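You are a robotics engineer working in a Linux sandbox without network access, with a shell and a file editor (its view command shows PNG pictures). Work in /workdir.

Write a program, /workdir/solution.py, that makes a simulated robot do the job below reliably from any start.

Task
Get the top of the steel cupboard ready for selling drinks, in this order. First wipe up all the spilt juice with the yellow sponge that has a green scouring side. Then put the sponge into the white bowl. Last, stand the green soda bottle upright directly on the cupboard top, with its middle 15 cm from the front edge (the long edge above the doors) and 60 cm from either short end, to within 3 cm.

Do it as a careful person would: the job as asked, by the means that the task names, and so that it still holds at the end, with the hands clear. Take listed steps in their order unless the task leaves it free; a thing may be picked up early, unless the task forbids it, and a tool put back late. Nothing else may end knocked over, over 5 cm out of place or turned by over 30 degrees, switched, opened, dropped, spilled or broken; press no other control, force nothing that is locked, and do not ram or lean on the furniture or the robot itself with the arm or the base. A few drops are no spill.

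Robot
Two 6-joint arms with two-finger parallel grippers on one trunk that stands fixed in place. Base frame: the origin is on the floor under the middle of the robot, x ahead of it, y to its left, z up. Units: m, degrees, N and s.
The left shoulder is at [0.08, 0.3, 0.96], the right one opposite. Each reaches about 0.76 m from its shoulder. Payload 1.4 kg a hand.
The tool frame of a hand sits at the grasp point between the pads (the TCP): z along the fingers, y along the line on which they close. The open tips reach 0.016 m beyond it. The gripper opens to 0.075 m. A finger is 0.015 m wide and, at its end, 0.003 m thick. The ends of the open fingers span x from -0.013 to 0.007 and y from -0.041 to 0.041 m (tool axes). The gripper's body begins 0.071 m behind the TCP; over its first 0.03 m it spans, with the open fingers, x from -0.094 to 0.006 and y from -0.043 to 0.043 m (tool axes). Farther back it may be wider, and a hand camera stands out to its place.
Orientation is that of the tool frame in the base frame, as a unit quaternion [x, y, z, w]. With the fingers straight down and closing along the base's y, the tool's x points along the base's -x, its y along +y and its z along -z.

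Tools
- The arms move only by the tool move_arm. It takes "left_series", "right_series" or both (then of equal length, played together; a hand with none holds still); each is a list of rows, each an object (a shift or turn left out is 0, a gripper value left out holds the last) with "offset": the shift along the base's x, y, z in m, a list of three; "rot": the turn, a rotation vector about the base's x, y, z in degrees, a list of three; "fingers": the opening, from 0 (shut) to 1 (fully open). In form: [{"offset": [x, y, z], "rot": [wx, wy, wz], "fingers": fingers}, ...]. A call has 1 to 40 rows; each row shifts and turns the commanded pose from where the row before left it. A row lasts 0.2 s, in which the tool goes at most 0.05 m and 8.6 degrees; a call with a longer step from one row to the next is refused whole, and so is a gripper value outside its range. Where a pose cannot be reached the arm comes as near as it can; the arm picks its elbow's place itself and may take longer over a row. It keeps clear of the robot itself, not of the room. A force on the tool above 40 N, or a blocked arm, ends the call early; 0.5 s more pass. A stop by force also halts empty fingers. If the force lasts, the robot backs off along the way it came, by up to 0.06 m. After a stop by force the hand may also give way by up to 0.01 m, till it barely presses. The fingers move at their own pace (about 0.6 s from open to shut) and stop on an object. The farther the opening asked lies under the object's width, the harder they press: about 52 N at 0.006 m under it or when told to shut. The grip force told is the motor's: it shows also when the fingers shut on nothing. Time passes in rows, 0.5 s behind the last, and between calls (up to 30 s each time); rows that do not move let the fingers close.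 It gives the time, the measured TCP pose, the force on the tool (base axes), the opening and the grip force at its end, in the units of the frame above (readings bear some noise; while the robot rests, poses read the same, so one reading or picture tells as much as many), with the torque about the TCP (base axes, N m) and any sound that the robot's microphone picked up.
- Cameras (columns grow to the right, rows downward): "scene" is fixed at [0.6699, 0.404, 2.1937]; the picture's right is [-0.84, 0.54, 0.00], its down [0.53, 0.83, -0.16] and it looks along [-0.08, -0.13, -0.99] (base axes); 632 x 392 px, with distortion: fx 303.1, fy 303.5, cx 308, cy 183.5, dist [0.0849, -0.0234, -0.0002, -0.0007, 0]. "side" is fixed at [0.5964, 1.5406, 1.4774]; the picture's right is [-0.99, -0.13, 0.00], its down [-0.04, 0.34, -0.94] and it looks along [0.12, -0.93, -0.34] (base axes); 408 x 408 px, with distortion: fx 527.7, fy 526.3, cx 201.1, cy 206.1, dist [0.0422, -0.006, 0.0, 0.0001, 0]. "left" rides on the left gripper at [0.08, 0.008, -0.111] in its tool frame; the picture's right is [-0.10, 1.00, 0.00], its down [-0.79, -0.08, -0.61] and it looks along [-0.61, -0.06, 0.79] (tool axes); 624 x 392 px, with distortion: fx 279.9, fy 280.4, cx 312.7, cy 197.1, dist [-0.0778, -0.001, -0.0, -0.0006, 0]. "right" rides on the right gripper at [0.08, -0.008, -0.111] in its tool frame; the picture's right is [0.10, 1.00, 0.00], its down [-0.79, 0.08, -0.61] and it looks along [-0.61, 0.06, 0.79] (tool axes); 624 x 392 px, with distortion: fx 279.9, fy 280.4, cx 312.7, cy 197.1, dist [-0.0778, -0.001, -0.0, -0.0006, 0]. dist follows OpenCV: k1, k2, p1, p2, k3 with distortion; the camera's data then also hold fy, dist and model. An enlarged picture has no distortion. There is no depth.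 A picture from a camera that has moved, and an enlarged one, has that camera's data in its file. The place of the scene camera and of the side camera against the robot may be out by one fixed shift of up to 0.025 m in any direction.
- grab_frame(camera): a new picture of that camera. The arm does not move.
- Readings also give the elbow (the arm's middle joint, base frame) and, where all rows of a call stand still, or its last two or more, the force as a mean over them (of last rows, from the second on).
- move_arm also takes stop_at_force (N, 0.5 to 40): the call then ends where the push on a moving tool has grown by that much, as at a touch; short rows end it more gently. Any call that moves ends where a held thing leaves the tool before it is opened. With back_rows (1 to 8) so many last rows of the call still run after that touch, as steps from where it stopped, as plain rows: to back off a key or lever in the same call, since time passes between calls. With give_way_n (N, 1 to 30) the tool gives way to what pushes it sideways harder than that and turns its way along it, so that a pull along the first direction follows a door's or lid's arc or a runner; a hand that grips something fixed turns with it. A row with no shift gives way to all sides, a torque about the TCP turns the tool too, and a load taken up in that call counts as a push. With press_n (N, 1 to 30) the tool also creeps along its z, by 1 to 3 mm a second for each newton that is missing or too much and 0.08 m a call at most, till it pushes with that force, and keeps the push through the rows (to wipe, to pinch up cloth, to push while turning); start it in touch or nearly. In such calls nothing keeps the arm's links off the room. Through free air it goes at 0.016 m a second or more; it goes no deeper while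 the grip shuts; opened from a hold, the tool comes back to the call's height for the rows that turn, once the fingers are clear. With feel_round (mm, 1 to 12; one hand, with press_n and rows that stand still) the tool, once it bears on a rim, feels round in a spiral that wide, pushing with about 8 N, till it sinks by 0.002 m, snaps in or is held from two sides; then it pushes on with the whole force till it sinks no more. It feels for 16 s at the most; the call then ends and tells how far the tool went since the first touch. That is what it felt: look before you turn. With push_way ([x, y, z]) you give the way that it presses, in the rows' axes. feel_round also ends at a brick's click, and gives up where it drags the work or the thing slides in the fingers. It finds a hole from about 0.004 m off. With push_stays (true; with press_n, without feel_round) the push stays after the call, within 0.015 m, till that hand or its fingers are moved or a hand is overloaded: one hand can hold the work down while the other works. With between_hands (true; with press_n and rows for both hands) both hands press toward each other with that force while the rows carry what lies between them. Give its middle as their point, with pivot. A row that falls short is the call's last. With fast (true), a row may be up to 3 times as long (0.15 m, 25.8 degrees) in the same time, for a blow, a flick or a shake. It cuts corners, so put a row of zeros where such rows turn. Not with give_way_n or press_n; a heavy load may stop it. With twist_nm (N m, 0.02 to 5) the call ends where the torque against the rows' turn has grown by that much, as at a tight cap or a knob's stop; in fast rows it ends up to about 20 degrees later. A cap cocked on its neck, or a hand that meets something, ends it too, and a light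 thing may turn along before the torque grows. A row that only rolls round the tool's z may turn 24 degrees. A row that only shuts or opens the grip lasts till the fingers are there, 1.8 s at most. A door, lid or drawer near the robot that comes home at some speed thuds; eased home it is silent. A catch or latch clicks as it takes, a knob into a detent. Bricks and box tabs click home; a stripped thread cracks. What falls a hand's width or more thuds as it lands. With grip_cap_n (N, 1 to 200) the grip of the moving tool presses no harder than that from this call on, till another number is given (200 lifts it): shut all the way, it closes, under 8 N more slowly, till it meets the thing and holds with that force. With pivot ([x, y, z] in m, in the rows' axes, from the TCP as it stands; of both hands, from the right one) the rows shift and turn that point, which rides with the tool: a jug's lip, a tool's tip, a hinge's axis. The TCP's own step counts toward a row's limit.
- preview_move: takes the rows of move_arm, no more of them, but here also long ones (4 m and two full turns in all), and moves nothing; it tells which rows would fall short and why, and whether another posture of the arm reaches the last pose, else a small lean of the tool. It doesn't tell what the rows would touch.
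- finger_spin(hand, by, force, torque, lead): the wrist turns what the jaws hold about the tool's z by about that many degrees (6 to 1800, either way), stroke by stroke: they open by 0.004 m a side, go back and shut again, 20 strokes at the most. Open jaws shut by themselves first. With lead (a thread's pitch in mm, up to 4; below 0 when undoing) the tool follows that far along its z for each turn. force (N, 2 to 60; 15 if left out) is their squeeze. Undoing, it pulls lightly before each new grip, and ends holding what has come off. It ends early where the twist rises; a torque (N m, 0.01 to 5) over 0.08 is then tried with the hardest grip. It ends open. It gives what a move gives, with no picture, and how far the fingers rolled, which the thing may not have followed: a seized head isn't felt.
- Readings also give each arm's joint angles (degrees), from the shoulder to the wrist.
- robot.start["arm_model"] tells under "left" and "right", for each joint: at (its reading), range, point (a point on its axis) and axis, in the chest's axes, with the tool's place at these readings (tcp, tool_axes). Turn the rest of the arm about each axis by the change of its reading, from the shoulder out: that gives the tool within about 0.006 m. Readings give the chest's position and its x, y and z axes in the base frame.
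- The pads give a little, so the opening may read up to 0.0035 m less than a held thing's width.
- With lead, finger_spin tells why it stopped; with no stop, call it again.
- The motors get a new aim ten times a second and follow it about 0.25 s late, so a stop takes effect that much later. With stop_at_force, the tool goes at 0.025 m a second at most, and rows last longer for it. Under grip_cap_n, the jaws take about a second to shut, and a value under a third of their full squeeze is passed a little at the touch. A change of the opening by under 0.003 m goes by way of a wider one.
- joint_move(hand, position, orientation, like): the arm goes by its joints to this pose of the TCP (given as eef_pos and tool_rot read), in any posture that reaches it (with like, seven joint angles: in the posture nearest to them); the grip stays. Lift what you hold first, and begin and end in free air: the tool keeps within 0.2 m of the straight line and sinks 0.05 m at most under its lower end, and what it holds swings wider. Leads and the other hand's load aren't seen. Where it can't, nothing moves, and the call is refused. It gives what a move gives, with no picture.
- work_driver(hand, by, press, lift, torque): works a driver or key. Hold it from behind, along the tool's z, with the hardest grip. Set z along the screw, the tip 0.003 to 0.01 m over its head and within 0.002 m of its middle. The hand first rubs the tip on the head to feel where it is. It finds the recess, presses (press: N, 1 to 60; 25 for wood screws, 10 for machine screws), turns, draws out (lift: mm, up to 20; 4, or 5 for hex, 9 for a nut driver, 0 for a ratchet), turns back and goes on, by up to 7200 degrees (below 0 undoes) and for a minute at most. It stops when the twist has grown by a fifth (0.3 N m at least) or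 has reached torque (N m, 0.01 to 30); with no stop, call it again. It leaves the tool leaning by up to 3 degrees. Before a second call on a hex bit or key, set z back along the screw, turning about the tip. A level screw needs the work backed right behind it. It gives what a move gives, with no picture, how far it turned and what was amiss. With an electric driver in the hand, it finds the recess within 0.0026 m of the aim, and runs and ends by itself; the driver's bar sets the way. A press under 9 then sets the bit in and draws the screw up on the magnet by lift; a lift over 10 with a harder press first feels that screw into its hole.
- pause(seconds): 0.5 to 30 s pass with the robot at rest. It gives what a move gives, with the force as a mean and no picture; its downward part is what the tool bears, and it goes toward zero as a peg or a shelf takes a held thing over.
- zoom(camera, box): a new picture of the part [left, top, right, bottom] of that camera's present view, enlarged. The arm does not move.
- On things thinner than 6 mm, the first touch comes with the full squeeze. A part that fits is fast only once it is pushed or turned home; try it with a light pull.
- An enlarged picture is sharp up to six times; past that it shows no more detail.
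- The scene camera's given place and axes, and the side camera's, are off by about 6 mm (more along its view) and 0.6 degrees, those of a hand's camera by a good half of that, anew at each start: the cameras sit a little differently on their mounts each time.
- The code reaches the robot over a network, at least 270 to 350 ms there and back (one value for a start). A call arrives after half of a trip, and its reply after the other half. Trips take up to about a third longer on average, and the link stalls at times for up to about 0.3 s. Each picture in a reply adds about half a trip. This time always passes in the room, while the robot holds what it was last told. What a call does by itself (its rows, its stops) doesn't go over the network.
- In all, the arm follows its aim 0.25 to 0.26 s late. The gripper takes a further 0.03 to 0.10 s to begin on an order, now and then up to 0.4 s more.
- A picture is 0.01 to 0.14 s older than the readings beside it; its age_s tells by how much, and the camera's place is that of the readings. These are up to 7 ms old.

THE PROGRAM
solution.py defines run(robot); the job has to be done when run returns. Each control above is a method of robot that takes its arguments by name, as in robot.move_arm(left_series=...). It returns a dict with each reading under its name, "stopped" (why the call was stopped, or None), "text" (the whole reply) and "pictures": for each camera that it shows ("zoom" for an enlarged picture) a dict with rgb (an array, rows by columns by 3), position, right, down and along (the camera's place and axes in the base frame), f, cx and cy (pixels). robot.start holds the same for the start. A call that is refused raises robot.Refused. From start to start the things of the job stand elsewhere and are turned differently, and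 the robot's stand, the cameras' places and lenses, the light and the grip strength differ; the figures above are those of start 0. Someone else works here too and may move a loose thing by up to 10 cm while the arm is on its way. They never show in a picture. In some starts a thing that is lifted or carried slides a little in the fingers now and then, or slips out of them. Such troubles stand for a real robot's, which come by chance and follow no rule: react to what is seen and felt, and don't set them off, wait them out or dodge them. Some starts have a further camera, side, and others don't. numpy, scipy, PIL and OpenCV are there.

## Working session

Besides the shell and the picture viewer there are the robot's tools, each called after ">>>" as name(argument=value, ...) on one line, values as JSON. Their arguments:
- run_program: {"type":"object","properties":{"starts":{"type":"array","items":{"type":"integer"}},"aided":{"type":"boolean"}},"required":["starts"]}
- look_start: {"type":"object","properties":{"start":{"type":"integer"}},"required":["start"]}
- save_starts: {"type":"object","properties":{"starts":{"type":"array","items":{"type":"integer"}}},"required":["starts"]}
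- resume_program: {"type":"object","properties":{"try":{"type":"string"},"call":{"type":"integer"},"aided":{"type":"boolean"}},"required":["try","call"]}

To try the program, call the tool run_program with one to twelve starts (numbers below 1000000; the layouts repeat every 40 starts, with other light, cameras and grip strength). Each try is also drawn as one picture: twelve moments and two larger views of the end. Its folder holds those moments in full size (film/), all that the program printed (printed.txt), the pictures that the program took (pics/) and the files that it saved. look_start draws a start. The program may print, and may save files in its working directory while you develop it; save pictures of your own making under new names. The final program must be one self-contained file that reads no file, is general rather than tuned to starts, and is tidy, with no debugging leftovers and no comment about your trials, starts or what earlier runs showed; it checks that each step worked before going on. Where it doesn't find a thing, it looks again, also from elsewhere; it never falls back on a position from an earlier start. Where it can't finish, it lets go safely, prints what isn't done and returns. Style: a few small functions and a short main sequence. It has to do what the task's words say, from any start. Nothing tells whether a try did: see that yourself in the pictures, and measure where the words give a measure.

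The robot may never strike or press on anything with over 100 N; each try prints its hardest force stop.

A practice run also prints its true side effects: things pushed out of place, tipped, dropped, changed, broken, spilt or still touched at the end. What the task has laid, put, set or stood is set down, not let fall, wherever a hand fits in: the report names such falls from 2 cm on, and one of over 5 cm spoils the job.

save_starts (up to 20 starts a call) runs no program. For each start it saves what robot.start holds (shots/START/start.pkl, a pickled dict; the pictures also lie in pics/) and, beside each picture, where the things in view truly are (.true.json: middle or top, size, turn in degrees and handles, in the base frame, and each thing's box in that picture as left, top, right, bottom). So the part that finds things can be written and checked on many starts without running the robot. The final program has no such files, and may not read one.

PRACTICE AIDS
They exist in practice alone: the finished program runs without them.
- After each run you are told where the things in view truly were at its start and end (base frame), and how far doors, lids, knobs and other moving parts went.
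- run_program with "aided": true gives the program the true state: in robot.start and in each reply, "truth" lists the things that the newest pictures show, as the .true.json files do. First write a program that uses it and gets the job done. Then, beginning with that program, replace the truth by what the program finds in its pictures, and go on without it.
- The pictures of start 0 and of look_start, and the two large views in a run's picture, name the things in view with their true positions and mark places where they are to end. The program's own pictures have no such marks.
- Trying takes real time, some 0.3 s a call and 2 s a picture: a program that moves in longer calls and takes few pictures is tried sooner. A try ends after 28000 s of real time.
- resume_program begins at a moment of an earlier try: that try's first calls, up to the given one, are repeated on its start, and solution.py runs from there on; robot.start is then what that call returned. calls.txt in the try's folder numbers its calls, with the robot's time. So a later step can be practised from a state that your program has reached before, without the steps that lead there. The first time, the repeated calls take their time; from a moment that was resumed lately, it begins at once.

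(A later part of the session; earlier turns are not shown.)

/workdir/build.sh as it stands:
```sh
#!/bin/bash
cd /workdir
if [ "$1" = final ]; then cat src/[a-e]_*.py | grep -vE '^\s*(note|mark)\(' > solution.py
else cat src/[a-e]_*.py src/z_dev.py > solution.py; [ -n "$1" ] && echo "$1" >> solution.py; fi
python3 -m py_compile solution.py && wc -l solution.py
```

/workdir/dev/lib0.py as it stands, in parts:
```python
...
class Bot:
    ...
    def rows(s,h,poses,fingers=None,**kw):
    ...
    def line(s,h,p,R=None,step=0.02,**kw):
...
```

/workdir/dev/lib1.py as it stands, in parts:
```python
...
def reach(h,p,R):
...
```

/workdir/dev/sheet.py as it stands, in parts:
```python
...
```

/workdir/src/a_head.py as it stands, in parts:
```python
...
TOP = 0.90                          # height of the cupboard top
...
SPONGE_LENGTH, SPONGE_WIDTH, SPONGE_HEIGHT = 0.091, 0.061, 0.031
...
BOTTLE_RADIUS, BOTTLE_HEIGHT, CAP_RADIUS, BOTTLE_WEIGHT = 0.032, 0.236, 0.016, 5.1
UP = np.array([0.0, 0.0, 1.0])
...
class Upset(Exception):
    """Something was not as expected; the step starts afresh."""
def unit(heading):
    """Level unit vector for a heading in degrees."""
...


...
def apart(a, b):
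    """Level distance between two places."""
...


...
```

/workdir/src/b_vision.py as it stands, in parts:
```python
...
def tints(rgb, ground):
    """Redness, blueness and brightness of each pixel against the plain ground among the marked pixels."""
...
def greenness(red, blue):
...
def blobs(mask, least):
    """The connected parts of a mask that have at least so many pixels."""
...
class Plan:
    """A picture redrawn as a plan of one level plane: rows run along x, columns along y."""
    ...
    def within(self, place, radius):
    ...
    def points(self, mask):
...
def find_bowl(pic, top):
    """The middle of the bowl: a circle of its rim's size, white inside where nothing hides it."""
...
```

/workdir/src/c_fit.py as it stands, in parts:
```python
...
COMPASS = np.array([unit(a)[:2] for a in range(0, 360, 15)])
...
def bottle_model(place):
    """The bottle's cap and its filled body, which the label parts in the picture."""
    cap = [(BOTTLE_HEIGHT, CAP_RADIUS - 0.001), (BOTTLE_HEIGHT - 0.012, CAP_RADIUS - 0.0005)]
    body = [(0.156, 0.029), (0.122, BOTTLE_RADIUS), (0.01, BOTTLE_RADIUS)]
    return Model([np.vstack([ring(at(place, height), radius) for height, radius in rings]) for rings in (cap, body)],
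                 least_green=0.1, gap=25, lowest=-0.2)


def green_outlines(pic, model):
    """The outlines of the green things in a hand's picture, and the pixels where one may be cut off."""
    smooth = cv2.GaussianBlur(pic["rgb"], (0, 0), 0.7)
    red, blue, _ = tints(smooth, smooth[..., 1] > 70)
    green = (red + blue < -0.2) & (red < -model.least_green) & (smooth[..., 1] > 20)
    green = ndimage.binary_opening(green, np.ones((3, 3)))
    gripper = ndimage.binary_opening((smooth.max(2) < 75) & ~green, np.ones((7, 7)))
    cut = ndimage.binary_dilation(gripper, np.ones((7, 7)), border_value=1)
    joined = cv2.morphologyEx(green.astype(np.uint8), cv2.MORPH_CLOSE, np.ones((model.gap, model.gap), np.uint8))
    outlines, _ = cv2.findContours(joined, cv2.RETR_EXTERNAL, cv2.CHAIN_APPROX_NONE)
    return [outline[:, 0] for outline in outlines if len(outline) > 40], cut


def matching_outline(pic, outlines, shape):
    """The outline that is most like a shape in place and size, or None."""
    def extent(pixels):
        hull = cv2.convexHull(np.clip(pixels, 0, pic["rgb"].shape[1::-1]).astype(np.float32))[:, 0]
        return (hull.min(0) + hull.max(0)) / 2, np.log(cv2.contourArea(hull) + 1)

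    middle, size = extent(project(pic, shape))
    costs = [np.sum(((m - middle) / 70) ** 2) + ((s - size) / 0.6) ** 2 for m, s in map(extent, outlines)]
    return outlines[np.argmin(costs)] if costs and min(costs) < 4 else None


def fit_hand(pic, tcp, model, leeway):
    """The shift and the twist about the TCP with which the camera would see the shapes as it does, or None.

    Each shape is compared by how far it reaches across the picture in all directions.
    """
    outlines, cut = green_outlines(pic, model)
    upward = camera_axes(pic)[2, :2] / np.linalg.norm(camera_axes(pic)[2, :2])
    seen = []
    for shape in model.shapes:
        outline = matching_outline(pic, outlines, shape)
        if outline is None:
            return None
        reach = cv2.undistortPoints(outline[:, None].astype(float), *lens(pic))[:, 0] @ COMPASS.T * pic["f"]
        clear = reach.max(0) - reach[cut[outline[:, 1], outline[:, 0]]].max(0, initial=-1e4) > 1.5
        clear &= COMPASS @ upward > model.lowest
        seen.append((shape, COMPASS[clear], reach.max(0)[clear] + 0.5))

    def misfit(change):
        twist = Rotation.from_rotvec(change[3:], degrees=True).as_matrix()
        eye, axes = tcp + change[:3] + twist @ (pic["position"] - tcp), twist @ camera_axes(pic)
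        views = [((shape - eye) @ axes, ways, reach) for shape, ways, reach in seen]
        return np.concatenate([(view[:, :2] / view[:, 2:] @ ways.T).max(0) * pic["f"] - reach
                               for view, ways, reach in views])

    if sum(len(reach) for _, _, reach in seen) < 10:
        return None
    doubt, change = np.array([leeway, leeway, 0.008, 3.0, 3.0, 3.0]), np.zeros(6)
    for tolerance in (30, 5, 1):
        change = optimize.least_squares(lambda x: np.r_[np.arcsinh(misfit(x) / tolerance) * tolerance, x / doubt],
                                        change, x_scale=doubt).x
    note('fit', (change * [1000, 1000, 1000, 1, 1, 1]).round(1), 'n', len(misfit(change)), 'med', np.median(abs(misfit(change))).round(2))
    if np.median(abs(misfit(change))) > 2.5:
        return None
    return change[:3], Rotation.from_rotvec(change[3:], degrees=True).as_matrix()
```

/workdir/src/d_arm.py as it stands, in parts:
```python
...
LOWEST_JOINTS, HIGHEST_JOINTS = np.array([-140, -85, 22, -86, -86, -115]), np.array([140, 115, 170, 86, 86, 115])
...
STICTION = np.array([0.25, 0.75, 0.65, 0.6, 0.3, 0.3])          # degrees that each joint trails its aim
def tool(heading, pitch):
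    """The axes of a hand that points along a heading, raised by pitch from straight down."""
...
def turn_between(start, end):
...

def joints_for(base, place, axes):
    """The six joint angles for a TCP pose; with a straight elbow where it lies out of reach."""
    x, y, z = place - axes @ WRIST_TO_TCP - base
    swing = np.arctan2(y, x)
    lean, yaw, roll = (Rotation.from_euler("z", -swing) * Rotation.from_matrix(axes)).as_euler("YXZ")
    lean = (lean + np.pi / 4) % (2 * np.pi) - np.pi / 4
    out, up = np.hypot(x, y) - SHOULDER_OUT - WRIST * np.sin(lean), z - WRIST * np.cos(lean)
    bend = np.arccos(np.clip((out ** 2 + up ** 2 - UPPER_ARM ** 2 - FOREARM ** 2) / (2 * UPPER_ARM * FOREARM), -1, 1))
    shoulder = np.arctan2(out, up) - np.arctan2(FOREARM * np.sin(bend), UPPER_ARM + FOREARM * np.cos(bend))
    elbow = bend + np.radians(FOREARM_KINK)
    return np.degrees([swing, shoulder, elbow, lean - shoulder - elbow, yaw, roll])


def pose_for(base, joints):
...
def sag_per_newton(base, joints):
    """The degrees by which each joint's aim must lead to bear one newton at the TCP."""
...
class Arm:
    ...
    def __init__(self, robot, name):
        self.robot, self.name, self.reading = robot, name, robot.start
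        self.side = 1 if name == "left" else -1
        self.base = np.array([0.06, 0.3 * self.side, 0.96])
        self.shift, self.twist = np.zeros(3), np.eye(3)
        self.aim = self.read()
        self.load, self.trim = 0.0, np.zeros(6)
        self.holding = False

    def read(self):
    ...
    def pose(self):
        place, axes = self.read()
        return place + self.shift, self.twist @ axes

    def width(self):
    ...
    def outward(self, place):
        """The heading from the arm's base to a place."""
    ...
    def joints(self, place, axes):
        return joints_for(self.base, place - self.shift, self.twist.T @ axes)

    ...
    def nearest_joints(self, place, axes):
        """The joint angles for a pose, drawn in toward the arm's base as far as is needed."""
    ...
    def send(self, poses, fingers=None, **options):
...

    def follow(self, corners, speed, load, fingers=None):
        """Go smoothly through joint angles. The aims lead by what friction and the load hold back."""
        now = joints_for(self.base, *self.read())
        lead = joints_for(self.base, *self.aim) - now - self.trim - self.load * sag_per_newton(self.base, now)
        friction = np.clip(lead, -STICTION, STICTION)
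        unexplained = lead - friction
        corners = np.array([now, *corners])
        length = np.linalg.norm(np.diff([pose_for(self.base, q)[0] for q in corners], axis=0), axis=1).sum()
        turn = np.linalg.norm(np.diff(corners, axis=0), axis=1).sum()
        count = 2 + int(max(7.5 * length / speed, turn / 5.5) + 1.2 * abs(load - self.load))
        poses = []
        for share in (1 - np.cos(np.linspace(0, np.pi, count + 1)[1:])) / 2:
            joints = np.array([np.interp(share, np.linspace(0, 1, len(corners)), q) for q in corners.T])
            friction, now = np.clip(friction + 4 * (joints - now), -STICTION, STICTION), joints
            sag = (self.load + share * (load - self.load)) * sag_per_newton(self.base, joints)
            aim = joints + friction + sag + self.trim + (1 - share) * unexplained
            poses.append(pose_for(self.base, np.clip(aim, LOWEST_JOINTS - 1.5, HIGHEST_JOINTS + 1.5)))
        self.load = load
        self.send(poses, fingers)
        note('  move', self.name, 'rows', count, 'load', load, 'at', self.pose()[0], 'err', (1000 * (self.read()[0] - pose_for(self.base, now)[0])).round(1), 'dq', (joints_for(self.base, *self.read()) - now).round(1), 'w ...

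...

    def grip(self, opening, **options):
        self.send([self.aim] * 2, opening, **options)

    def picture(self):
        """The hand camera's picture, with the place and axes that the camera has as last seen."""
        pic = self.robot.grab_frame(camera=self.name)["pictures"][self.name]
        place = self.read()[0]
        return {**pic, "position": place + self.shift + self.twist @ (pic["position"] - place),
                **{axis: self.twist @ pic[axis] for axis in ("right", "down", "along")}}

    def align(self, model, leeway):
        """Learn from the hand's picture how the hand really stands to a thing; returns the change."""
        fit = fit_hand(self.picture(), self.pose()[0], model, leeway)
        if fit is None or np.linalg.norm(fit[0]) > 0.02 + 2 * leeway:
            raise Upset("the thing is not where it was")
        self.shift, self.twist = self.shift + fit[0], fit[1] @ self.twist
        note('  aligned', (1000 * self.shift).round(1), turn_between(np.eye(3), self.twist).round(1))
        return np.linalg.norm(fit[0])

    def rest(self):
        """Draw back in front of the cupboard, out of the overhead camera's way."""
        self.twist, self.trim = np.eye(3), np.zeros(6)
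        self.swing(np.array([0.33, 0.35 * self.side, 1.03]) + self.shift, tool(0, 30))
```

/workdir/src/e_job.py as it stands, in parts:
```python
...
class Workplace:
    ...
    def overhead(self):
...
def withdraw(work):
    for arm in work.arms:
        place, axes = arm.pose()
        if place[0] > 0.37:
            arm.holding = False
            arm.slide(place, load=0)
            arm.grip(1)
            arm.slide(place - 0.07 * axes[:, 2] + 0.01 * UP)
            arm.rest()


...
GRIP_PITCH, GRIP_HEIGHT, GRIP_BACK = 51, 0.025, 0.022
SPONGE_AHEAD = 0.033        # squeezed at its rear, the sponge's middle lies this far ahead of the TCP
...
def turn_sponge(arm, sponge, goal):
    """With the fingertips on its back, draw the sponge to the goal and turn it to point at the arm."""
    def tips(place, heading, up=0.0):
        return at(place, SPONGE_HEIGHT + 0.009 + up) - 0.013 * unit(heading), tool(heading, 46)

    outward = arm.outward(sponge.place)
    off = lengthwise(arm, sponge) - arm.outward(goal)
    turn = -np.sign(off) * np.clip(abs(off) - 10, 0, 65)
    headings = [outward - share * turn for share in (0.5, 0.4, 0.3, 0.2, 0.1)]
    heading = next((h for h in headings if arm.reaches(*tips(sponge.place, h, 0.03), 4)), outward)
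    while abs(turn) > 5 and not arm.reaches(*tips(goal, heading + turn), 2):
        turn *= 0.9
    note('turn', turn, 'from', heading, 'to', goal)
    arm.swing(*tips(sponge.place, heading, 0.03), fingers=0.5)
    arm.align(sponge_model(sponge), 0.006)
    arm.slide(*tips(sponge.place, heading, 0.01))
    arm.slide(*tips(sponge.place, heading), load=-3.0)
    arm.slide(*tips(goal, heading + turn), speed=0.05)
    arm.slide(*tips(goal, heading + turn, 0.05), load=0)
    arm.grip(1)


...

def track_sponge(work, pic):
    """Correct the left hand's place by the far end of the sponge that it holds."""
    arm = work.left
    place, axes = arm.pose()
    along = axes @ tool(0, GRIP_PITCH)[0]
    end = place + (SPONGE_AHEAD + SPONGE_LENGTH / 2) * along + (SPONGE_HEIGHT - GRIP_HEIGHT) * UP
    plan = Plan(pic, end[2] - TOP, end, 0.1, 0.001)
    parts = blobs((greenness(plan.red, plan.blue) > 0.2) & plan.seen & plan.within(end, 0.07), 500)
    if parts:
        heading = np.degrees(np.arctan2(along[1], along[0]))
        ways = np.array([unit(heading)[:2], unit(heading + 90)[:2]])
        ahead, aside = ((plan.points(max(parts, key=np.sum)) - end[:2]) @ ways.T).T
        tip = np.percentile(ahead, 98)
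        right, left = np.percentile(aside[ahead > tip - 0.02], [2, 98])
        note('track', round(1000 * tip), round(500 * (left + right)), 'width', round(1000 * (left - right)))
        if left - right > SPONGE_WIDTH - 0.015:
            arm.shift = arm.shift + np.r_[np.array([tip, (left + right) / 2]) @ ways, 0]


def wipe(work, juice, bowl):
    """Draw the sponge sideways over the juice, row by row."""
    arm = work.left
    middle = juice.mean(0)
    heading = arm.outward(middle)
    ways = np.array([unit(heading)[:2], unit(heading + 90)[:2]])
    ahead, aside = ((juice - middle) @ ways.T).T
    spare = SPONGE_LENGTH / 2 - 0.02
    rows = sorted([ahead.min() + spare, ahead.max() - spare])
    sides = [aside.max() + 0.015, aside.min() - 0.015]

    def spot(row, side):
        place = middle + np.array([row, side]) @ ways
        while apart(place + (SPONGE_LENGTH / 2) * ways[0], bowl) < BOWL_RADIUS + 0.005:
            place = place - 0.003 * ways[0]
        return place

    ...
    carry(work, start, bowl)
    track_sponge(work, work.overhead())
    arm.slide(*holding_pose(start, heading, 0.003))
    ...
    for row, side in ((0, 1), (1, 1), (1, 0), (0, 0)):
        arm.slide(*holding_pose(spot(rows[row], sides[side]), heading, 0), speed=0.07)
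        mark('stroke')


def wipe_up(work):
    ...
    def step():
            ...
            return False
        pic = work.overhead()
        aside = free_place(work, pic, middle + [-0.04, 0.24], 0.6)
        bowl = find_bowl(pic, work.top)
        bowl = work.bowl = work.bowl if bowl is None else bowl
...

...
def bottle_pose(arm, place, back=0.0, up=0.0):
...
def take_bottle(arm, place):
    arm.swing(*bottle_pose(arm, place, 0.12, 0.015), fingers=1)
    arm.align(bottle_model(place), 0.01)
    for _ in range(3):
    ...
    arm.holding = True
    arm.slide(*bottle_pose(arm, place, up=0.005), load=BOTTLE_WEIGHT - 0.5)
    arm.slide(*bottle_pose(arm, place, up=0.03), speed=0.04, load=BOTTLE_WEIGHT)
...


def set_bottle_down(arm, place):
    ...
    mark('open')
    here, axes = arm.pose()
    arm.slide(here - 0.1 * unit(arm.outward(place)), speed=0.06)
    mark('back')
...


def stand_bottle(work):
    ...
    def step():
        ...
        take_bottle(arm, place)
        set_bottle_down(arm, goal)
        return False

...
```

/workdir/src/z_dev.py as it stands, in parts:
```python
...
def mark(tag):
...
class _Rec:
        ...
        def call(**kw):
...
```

>>> resume_program(try="010_start0", call=75, aided=true)

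```text
start 0: the program ran to its end; ended at 134 s after 3 calls; force stops 0; side effects: sponge is still touched; picture: runs/013_start0/film.png
truly, at the start (base frame, m): sponge middle [0.548, 0.253, 0.916]; cereal bowl middle [0.725, 0.216, 0.934], turned -179.0 degrees; soda bottle middle [0.57, -0.15, 1.02], turned 0.0 degrees; steel cupboard top top [0.742, 0.1, 0.9], turned -90.0 degrees; plastic plate middle [0.57, -0.15, 0.906], turned 0.0 degrees; dish cloth middle [0.651, 0.519, 0.901]; lid middle [0.57, -0.15, 1.132], turned 0.0 degrees; urn tap lever middle [0.703, -0.28, 1.073], turned to 0.0 degrees (shut 0.0, open 60.0); urn heat dial middle [0.75, -0.22, 0.951], turned to 180.0 degrees (shut 180.0, open 0.0); left steel cupboard sliding door middle [0.492, 0.366, 0.528], slid to 0.0 (shut 0.0, open 0.44); right steel cupboard sliding door middle [0.514, -0.166, 0.528], slid to 0.0 (shut 0.0, open 0.44)
truly, at the end (base frame, m): sponge middle [0.716, 0.215, 0.965]; cereal bowl middle [0.725, 0.216, 0.934], turned -179.0 degrees; soda bottle middle [0.57, -0.15, 1.02], turned 0.0 degrees; steel cupboard top top [0.742, 0.1, 0.9], turned -90.0 degrees; lunch box clip middle [0.87, 0.28, 0.945], turned to 0.0 degrees (shut 0.0, open 95.0); lunch box lid middle [0.945, 0.28, 0.967], turned to -0.0 degrees (shut 0.0, open 105.0); lunch box middle [0.948, 0.28, 0.921], turned -90.0 degrees; dish cloth middle [0.651, 0.519, 0.901]; lid middle [0.57, -0.15, 1.132], turned 0.0 degrees; plastic plate middle [0.57, -0.15, 0.906], turned 0.0 degrees; urn tap lever middle [0.703, -0.28, 1.073], turned to 0.0 degrees (shut 0.0, open 60.0); urn cord middle [0.985, -0.047, 0.948]; urn plug middle [1.045, -0.01, 1.12], turned -90.0 degrees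; spray bottle middle [0.908, 0.6, 1.035], turned -90.0 degrees; urn heat dial middle [0.75, -0.22, 0.951], turned to 180.0 degrees (shut 180.0, open 0.0)
truly, parts that move: urn tap lever turns from 0 (shut) to 60 (open) degrees: 0 at the start, 0 to 0 on the way, 0 at the end; urn heat dial turns from 180 (shut) to 0 (open) degrees: 180 at the start, 180 to 180 on the way, 180 at the end; left steel cupboard sliding door slides from 0 (shut) to 440 (open) mm: 0 at the start, 0 to 0 on the way, 0 at the end; right steel cupboard sliding door slides from 0 (shut) to 440 (open) mm: 0 at the start, 0 to 0 on the way, 0 at the end; lunch box clip turns from 0 (shut) to 95 (open) degrees: 0 at the start, 0 to 0 on the way, 0 at the end; lunch box lid turns from 0 (shut) to 105 (open) degrees: -0 at the start, -0 to -0 on the way, -0 at the end
```

```bash
cd /workdir && R=$(ls -d runs/* | tail -1); cat $R/out.txt | cut -c1-200; cd dev; python3 sheet.py ../$R side,left 4 400; python3 -c "
import cv2,numpy as np;a=cv2.imread('v.png');b=cv2.imread('v2.png');a=np.hstack([a[:,:400],a[:,640:1280],a[:,1920:2320]]);a=np.vstack([a,np.zeros((b.shape[0]-400,a.shape[1],3),np.uint8)]);cv2.imwrite('v.png',np.hstack([b,a]))"
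```

```text
MARK start t 128.8 call 0 sponge [0.723, 0.214, 0.961] yaw 171 | soda b [0.57, -0.15, 1.02] foot 0.904 | cereal [0.725, 0.216, 0.934]
MARK in bowl t 128.8 call 0 sponge [0.723, 0.214, 0.961] yaw 171 | soda b [0.57, -0.15, 1.02] foot 0.904 | cereal [0.725, 0.216, 0.934]
MARK in bowl t 132.2 call 2 sponge [0.728, 0.213, 0.994] yaw 171 | soda b [0.57, -0.15, 1.02] foot 0.904 | cereal [0.725, 0.216, 0.934]
!! {'stopped': None, 't': 133.6, 'left hand out of reach, approached as far as the arm can': 'row 3 (row 3: the arm is stretched; short by 0.005 m and 0.0 degrees)', "left joints allow a turn about th
MARK in bowl t 133.6 call 3 sponge [0.716, 0.215, 0.965] yaw 170 | soda b [0.57, -0.15, 1.02] foot 0.904 | cereal [0.725, 0.216, 0.934]
MARK end t 133.6 call 3 sponge [0.716, 0.215, 0.965] yaw 170 | soda b [0.57, -0.15, 1.02] foot 0.904 | cereal [0.725, 0.216, 0.934]
```

View /workdir/dev/v.png

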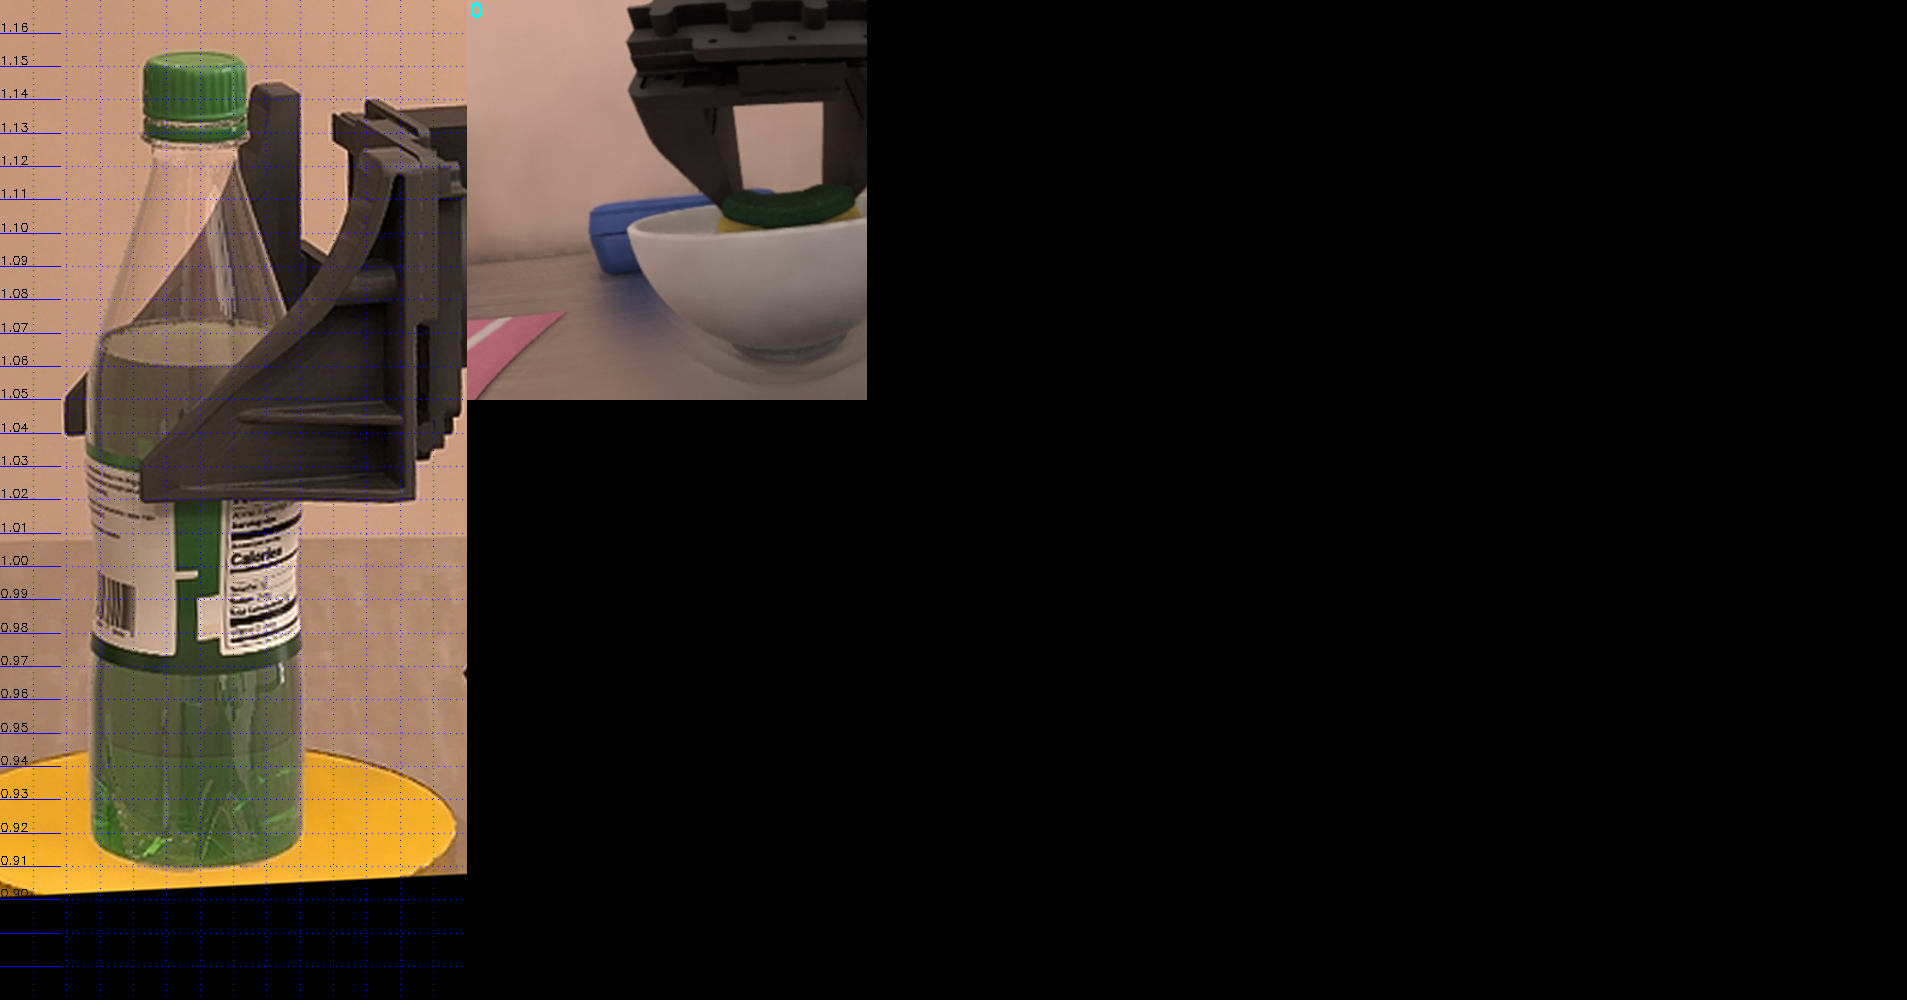

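```bash
cd /workdir && python3 - <<'EOF'
s=open('src/c_fit.py').read()
s=s.replace("cap = [(BOTTLE_HEIGHT, CAP_RADIUS - 0.001), (BOTTLE_HEIGHT - 0.012, CAP_RADIUS - 0.0005)]","cap = [(0.237, 0.014), (0.235, 0.0155), (0.222, 0.0155)]")
s=s.replace("body = [(0.156, 0.029), (0.122, BOTTLE_RADIUS), (0.01, BOTTLE_RADIUS)]","body = [(0.153, 0.029), (0.14, 0.031), (0.122, 0.0328), (0.01, 0.032)]")
i=s.index('def green_outlines');j=s.index('def matching_outline')
s=s[:i]+'''def green_outlines(pic, model):
    smooth = cv2.GaussianBlur(pic["rgb"], (0, 0), 0.7)
    red, blue, _ = tints(smooth, smooth[..., 1] > 70)
    green = (red + blue < -0.2) & (red < -model.least_green) & (smooth[..., 1] > 20)
    green = ndimage.binary_opening(green, np.ones((3, 3))).astype(np.uint8)
    joined = cv2.morphologyEx(green, cv2.MORPH_CLOSE, np.ones((model.gap, model.gap), np.uint8))
    outlines, _ = cv2.findContours(joined, cv2.RETR_EXTERNAL, cv2.CHAIN_APPROX_NONE)
    return [outline[:, 0] for outline in outlines if len(outline) > 40]


'''+s[j:]
s=s.replace("outlines, cut = green_outlines(pic, model)","outlines = green_outlines(pic, model)")
s=s.replace('''        clear = reach.max(0) - reach[cut[outline[:, 1], outline[:, 0]]].max(0, initial=-1e4) > 1.5
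        clear &= COMPASS @ upward > model.lowest
''','''        at_border = ((outline < 4) | (outline > np.array(pic["rgb"].shape[1::-1]) - 5)).any(1)
        clear = (reach.max(0) > reach[at_border].max(0, initial=-1e4) + 1.5) & (COMPASS @ upward > model.lowest)
''')
s=s.replace("0.008, 3.0, 3.0, 3.0]","0.012, 2.5, 2.5, 2.5]")
open('src/c_fit.py','w').write(s)

s=open('src/d_arm.py').read()
s=s.replace('''def joints_for(''','''def turned(axes, turn):
    return Rotation.from_rotvec(turn, degrees=True).as_matrix() @ axes


def eased(count):
    """Shares of a way that starts and ends gently."""
    return (1 - np.cos(np.linspace(0, np.pi, count + 1)[1:])) / 2


def joints_for(''',1)
s=s.replace("return place + self.shift, self.twist @ axes","return place + self.shift, axes @ self.twist").replace("self.twist.T @ axes)","axes @ self.twist.T)")
i=s.index('    def follow');j=s.index('    def grip')
s=s[:i]+'''    def follow(self, path, fingers=None):
        """Go through rows of joint angles and load. The aims lead by what friction and the load hold back."""
        now = joints_for(self.base, *self.read())
        lead = joints_for(self.base, *self.aim) - now - self.trim - self.load * sag_per_newton(self.base, now)
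        friction = np.clip(lead, -STICTION, STICTION)
        unexplained = lead - friction
        poses = []
        for share, (joints, self.load) in zip(eased(len(path)), path):
            friction, now = np.clip(friction + 4 * (joints - now), -STICTION, STICTION), joints
            lead = friction + self.load * sag_per_newton(self.base, joints) + self.trim + (1 - share) * unexplained
            poses.append(pose_for(self.base, np.clip(joints + lead, LOWEST_JOINTS - 1.5, HIGHEST_JOINTS + 1.5)))
        self.send(poses, fingers)
        note('  move', self.name, 'rows', len(path), 'load', self.load, 'at', self.pose()[0], 'err', (1000 * (self.read()[0] - pose_for(self.base, now)[0])).round(1), 'dq', (joints_for(self.base, *self.read()) - now).round(1), 'w', self.width())

    def swing(self, place, axes, fingers=None):
        """Go to a pose by the joints, through free air."""
        start, end = joints_for(self.base, *self.read()), self.nearest_joints(place, axes)
        count = 3 + int(max(30 * np.linalg.norm(place - self.pose()[0]), np.linalg.norm(end - start) / 5.5))
        self.follow([(start + share * (end - start), 0.0) for share in eased(count)], fingers)

    def slide_through(self, legs):
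        """Go in straight lines, in one call. Each leg is a pose, the load at its end and its number of rows."""
        path, start, start_axes, start_load = [], *self.pose(), self.load
        for (place, axes), load, count in legs:
            turn = turn_between(start_axes, axes)
            path += [(self.nearest_joints(start + share * (place - start), turned(start_axes, share * turn)),
                      start_load + share * (load - start_load)) for share in eased(count)]
            start, start_axes, start_load = place, axes, load
        self.follow(path)

    def slide(self, place, axes=None, speed=0.1, load=0.0):
        """Go to a pose in a straight line. The load is a weight to bear, or below zero a push down."""
        start, start_axes = self.pose()
        axes = start_axes if axes is None else axes
        count = max(7.5 * np.linalg.norm(place - start) / speed, np.linalg.norm(turn_between(start_axes, axes)) / 3.5)
        self.slide_through([((place, axes), load, 2 + int(count + 1.2 * abs(load - self.load)))])

    def settle(self, place, axes, within=0.003):
        """Trim the aims till the free hand rests at a pose."""
        goal = self.nearest_joints(place, axes)
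        for _ in range(3):
            if np.linalg.norm(pose_for(self.base, goal)[0] - self.read()[0]) < within:
                return
            self.trim = np.clip(self.trim + 0.5 * (goal - joints_for(self.base, *self.read())), -1.5, 1.5)
            self.slide(place, axes, speed=0.05)

'''+s[j:]
i=s.index('    def picture');
s=s[:i]+'''    def picture(self):
        """The hand camera's picture, with the place and axes that the camera has as last seen."""
        pic = self.robot.grab_frame(camera=self.name)["pictures"][self.name]
        (read_place, read_axes), (place, axes) = self.read(), self.pose()
        turn = axes @ read_axes.T
        return {**pic, "position": place + turn @ (pic["position"] - read_place),
                **{axis: turn @ pic[axis] for axis in ("right", "down", "along")}}

    def align(self, model, leeway):
        """Learn from the hand's picture how the hand really stands to a thing; returns by how much that changed."""
        place, axes = self.pose()
        fit = fit_hand(self.picture(), place, model, leeway)
        if fit is None or np.linalg.norm(fit[0][:2]) > 0.015 + 2 * leeway:
            raise Upset("the thing is not where it was")
        self.shift, self.twist = self.shift + fit[0], self.twist @ axes.T @ fit[1] @ axes
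        note('  aligned', (1000 * self.shift).round(1), turn_between(np.eye(3), self.twist).round(1))
        return np.linalg.norm(fit[0])

    def rest(self):
        """Draw back in front of the cupboard, out of the overhead camera's way."""
        place, axes = np.array([0.33, 0.35 * self.side, 1.03]), tool(0, 30)
        self.twist, self.trim = np.eye(3), np.zeros(6)
        self.swing(place + self.shift, axes)
        if self.aim_unsure:
            self.reading = self.robot.joint_move(hand=self.name, position=place.tolist(),
                                                 orientation=Rotation.from_matrix(axes).as_quat().tolist(),
                                                 like=self.reading[self.name + "_joint angles"])
            self.aim, self.aim_unsure = (place, axes), False
'''
s=s.replace("        self.holding = False\n","        self.holding = self.aim_unsure = False\n",1)
s=s.replace("""                self.aim = self.read()
                raise""","""                self.aim, self.load, self.aim_unsure = self.read(), 0.0, True
                raise""")
open('src/d_arm.py','w').write(s)

s=open('src/e_job.py').read()
s=s.replace("            arm.slide(place, load=0)\n","            arm.slide(place)\n").replace(", load=0)",")")
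s=s.replace("arm.slide(*tips(goal, heading + turn), speed=0.05)","arm.slide(*tips(goal, heading + turn), speed=0.05, load=-3.0)")
s=s.replace("heading, 0), speed=0.07)","heading, 0), speed=0.07, load=-2.0)")
i=s.index('def track_sponge');j=s.index('def wipe(')
s=s[:i]+'''def sponge_offset(arm, pic):
    """How far the far end of the held sponge is seen from where it should be; zero if it is hidden."""
    place, axes = arm.pose()
    along = axes @ tool(0, GRIP_PITCH)[0]
    end = place + (SPONGE_AHEAD + SPONGE_LENGTH / 2) * along + (SPONGE_HEIGHT - GRIP_HEIGHT) * UP
    plan = Plan(pic, end[2] - TOP, end, 0.1, 0.001)
    parts = blobs((greenness(plan.red, plan.blue) > 0.2) & plan.seen & plan.within(end, 0.07), 500)
    if not parts:
        return np.zeros(3)
    heading = np.degrees(np.arctan2(along[1], along[0]))
    ways = np.array([unit(heading), unit(heading + 90)])
    ahead, aside = ways[:, :2] @ (plan.points(max(parts, key=np.sum)) - end[:2]).T
    tip = np.percentile(ahead, 98)
    right, left = np.percentile(aside[ahead > tip - 0.02], [2, 98])
    note('track', round(1000 * tip), round(500 * (left + right)), 'width', round(1000 * (left - right)))
    return [tip, (left + right) / 2] @ ways if left - right > SPONGE_WIDTH - 0.015 else np.zeros(3)


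def track_sponge(work):
    """Correct the left hand's place by the sponge that it holds, once that is seen to stay put."""
    for _ in range(3):
        pic = work.overhead()
        offset = sponge_offset(work.left, pic)
        work.left.shift = work.left.shift + offset
        if np.linalg.norm(offset) < 0.008:
            break
        work.left.wait(1.5)
    return pic


'''+s[j:]
s=s.replace("track_sponge(work, work.overhead())","track_sponge(work)")
s=s.replace("""            pic = work.overhead()
            track_sponge(work, pic)
            seen = find_bowl(pic, work.top)""","""            seen = find_bowl(track_sponge(work), work.top)""")
i=s.index("    arm.slide(*bottle_pose(arm, place, up=0.005), load");j=s.index("    arm.holding = False\n    arm.grip(0.88)")
s=s[:i]+'''

def move_bottle(arm, place, goal):
    """Take the weight, carry the bottle low, set it down and let go.

    The soft arm trails its aim so far under this load that the carrying has to end within the call.
    """
    arm.slide_through([(bottle_pose(arm, place), BOTTLE_WEIGHT, 6),
                       (bottle_pose(arm, place, up=0.035), BOTTLE_WEIGHT, 5),
                       (bottle_pose(arm, goal, up=0.025), BOTTLE_WEIGHT, 4 + min(12, int(45 * apart(place, goal)))),
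                       (bottle_pose(arm, goal, up=-0.002), BOTTLE_WEIGHT, 6),
                       (bottle_pose(arm, goal, up=-0.002), 0.0, 7)])
    mark('unloaded')
'''+s[j:]
s=s.replace("""    here, axes = arm.pose()
    arm.slide(here - 0.1 * unit(arm.outward(place)), speed=0.06)""","""    arm.slide(arm.pose()[0] - 0.1 * unit(arm.outward(goal)), speed=0.06)""")
s=s.replace("set_bottle_down(arm, goal)","move_bottle(arm, place, goal)").replace("arm.align(bottle_model(place), 0.01)","arm.align(bottle_model(place), 0.012)")
open('src/e_job.py','w').write(s)
s=open('src/d_arm.py').read()
s=s.replace('''    def picture''','''    def wait(self, seconds):
        self.send([self.aim] * int(seconds / 0.2))

    def picture''')
open('src/d_arm.py','w').write(s)
EOF
./build.sh "SNAP=('in bowl','released','before grip','unloaded','open')"; cat > dev/t_fit2.py <<'EOF'
import sys,pickle
note=lambda *a:print('   ',*a)
exec(''.join(open('../src/'+f).read() for f in('a_head.py','b_vision.py','c_fit.py')))
np.set_printoptions(precision=3,suppress=True,linewidth=200)
for run in sys.argv[1:]:
    L=pickle.load(open('../runs/'+run+'/log.pkl','rb'));print(run);n=0
    for e in L:
        if e[0]=='pic' and e[4] in('left','right') and n<4:
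            h=e[4];r=e[3];R=Rotation.from_quat(r[h+'_tool_rot']).as_matrix();B=[t for t in r['truth'] if t['name']=='soda bottle'][0]['centre']
            if R[2,2]>-0.3 and r[h+'_width']>0.07 and apart(B,r[h+'_eef_pos'])>0.03:
                n+=1;print(h,round(apart(B,r[h+'_eef_pos']),3),end='');fit_hand(e[1]['pictures'][h],np.array(r[h+'_eef_pos']),bottle_model(B),0.012) or print(' none')
EOF
cd dev; python3 t_fit2.py 007_start4 010_start0 010_start8
```

```text
975 solution.py
007_start4
right 0.115    fit [  0.3  -0.6 -16.5  -0.9   4.1   0.2] n 26 med 0.3
right 0.054    fit [ -3.4  -0.6 -19.5  -0.9   5.    0. ] n 26 med 0.28
right 0.089    fit [ -1.6  -3.3 -17.5  -2.4   3.6  -0.3] n 26 med 0.35
010_start0
right 0.088    fit [ 13.3  -2.6 -20.7   1.6   6.6  -1. ] n 26 med 0.34
right 0.089    fit [ 11.4  -2.7 -21.4   1.8   6.9  -1. ] n 26 med 0.43
right 0.062    fit [ 14.6   0.5 -22.7   1.5   7.   -0.2] n 25 med 0.4
right 0.07    fit [ 17.    1.3 -21.    1.6   6.5  -0.3] n 25 med 0.37
010_start8
left 0.107    fit [ 8.3 -0.3 -1.9  1.6  2.5  0.5] n 26 med 0.29
left 0.07    fit [ 6.8  0.7 -3.5  1.5  2.7  0.6] n 26 med 0.33
left 0.115    fit [ 7.8  0.5 -1.4  1.6  3.1  0.3] n 27 med 0.27
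left 0.072    fit [ 4.7 -0.  -3.7  1.5  2.9 -0.1] n 26 med 0.25
```

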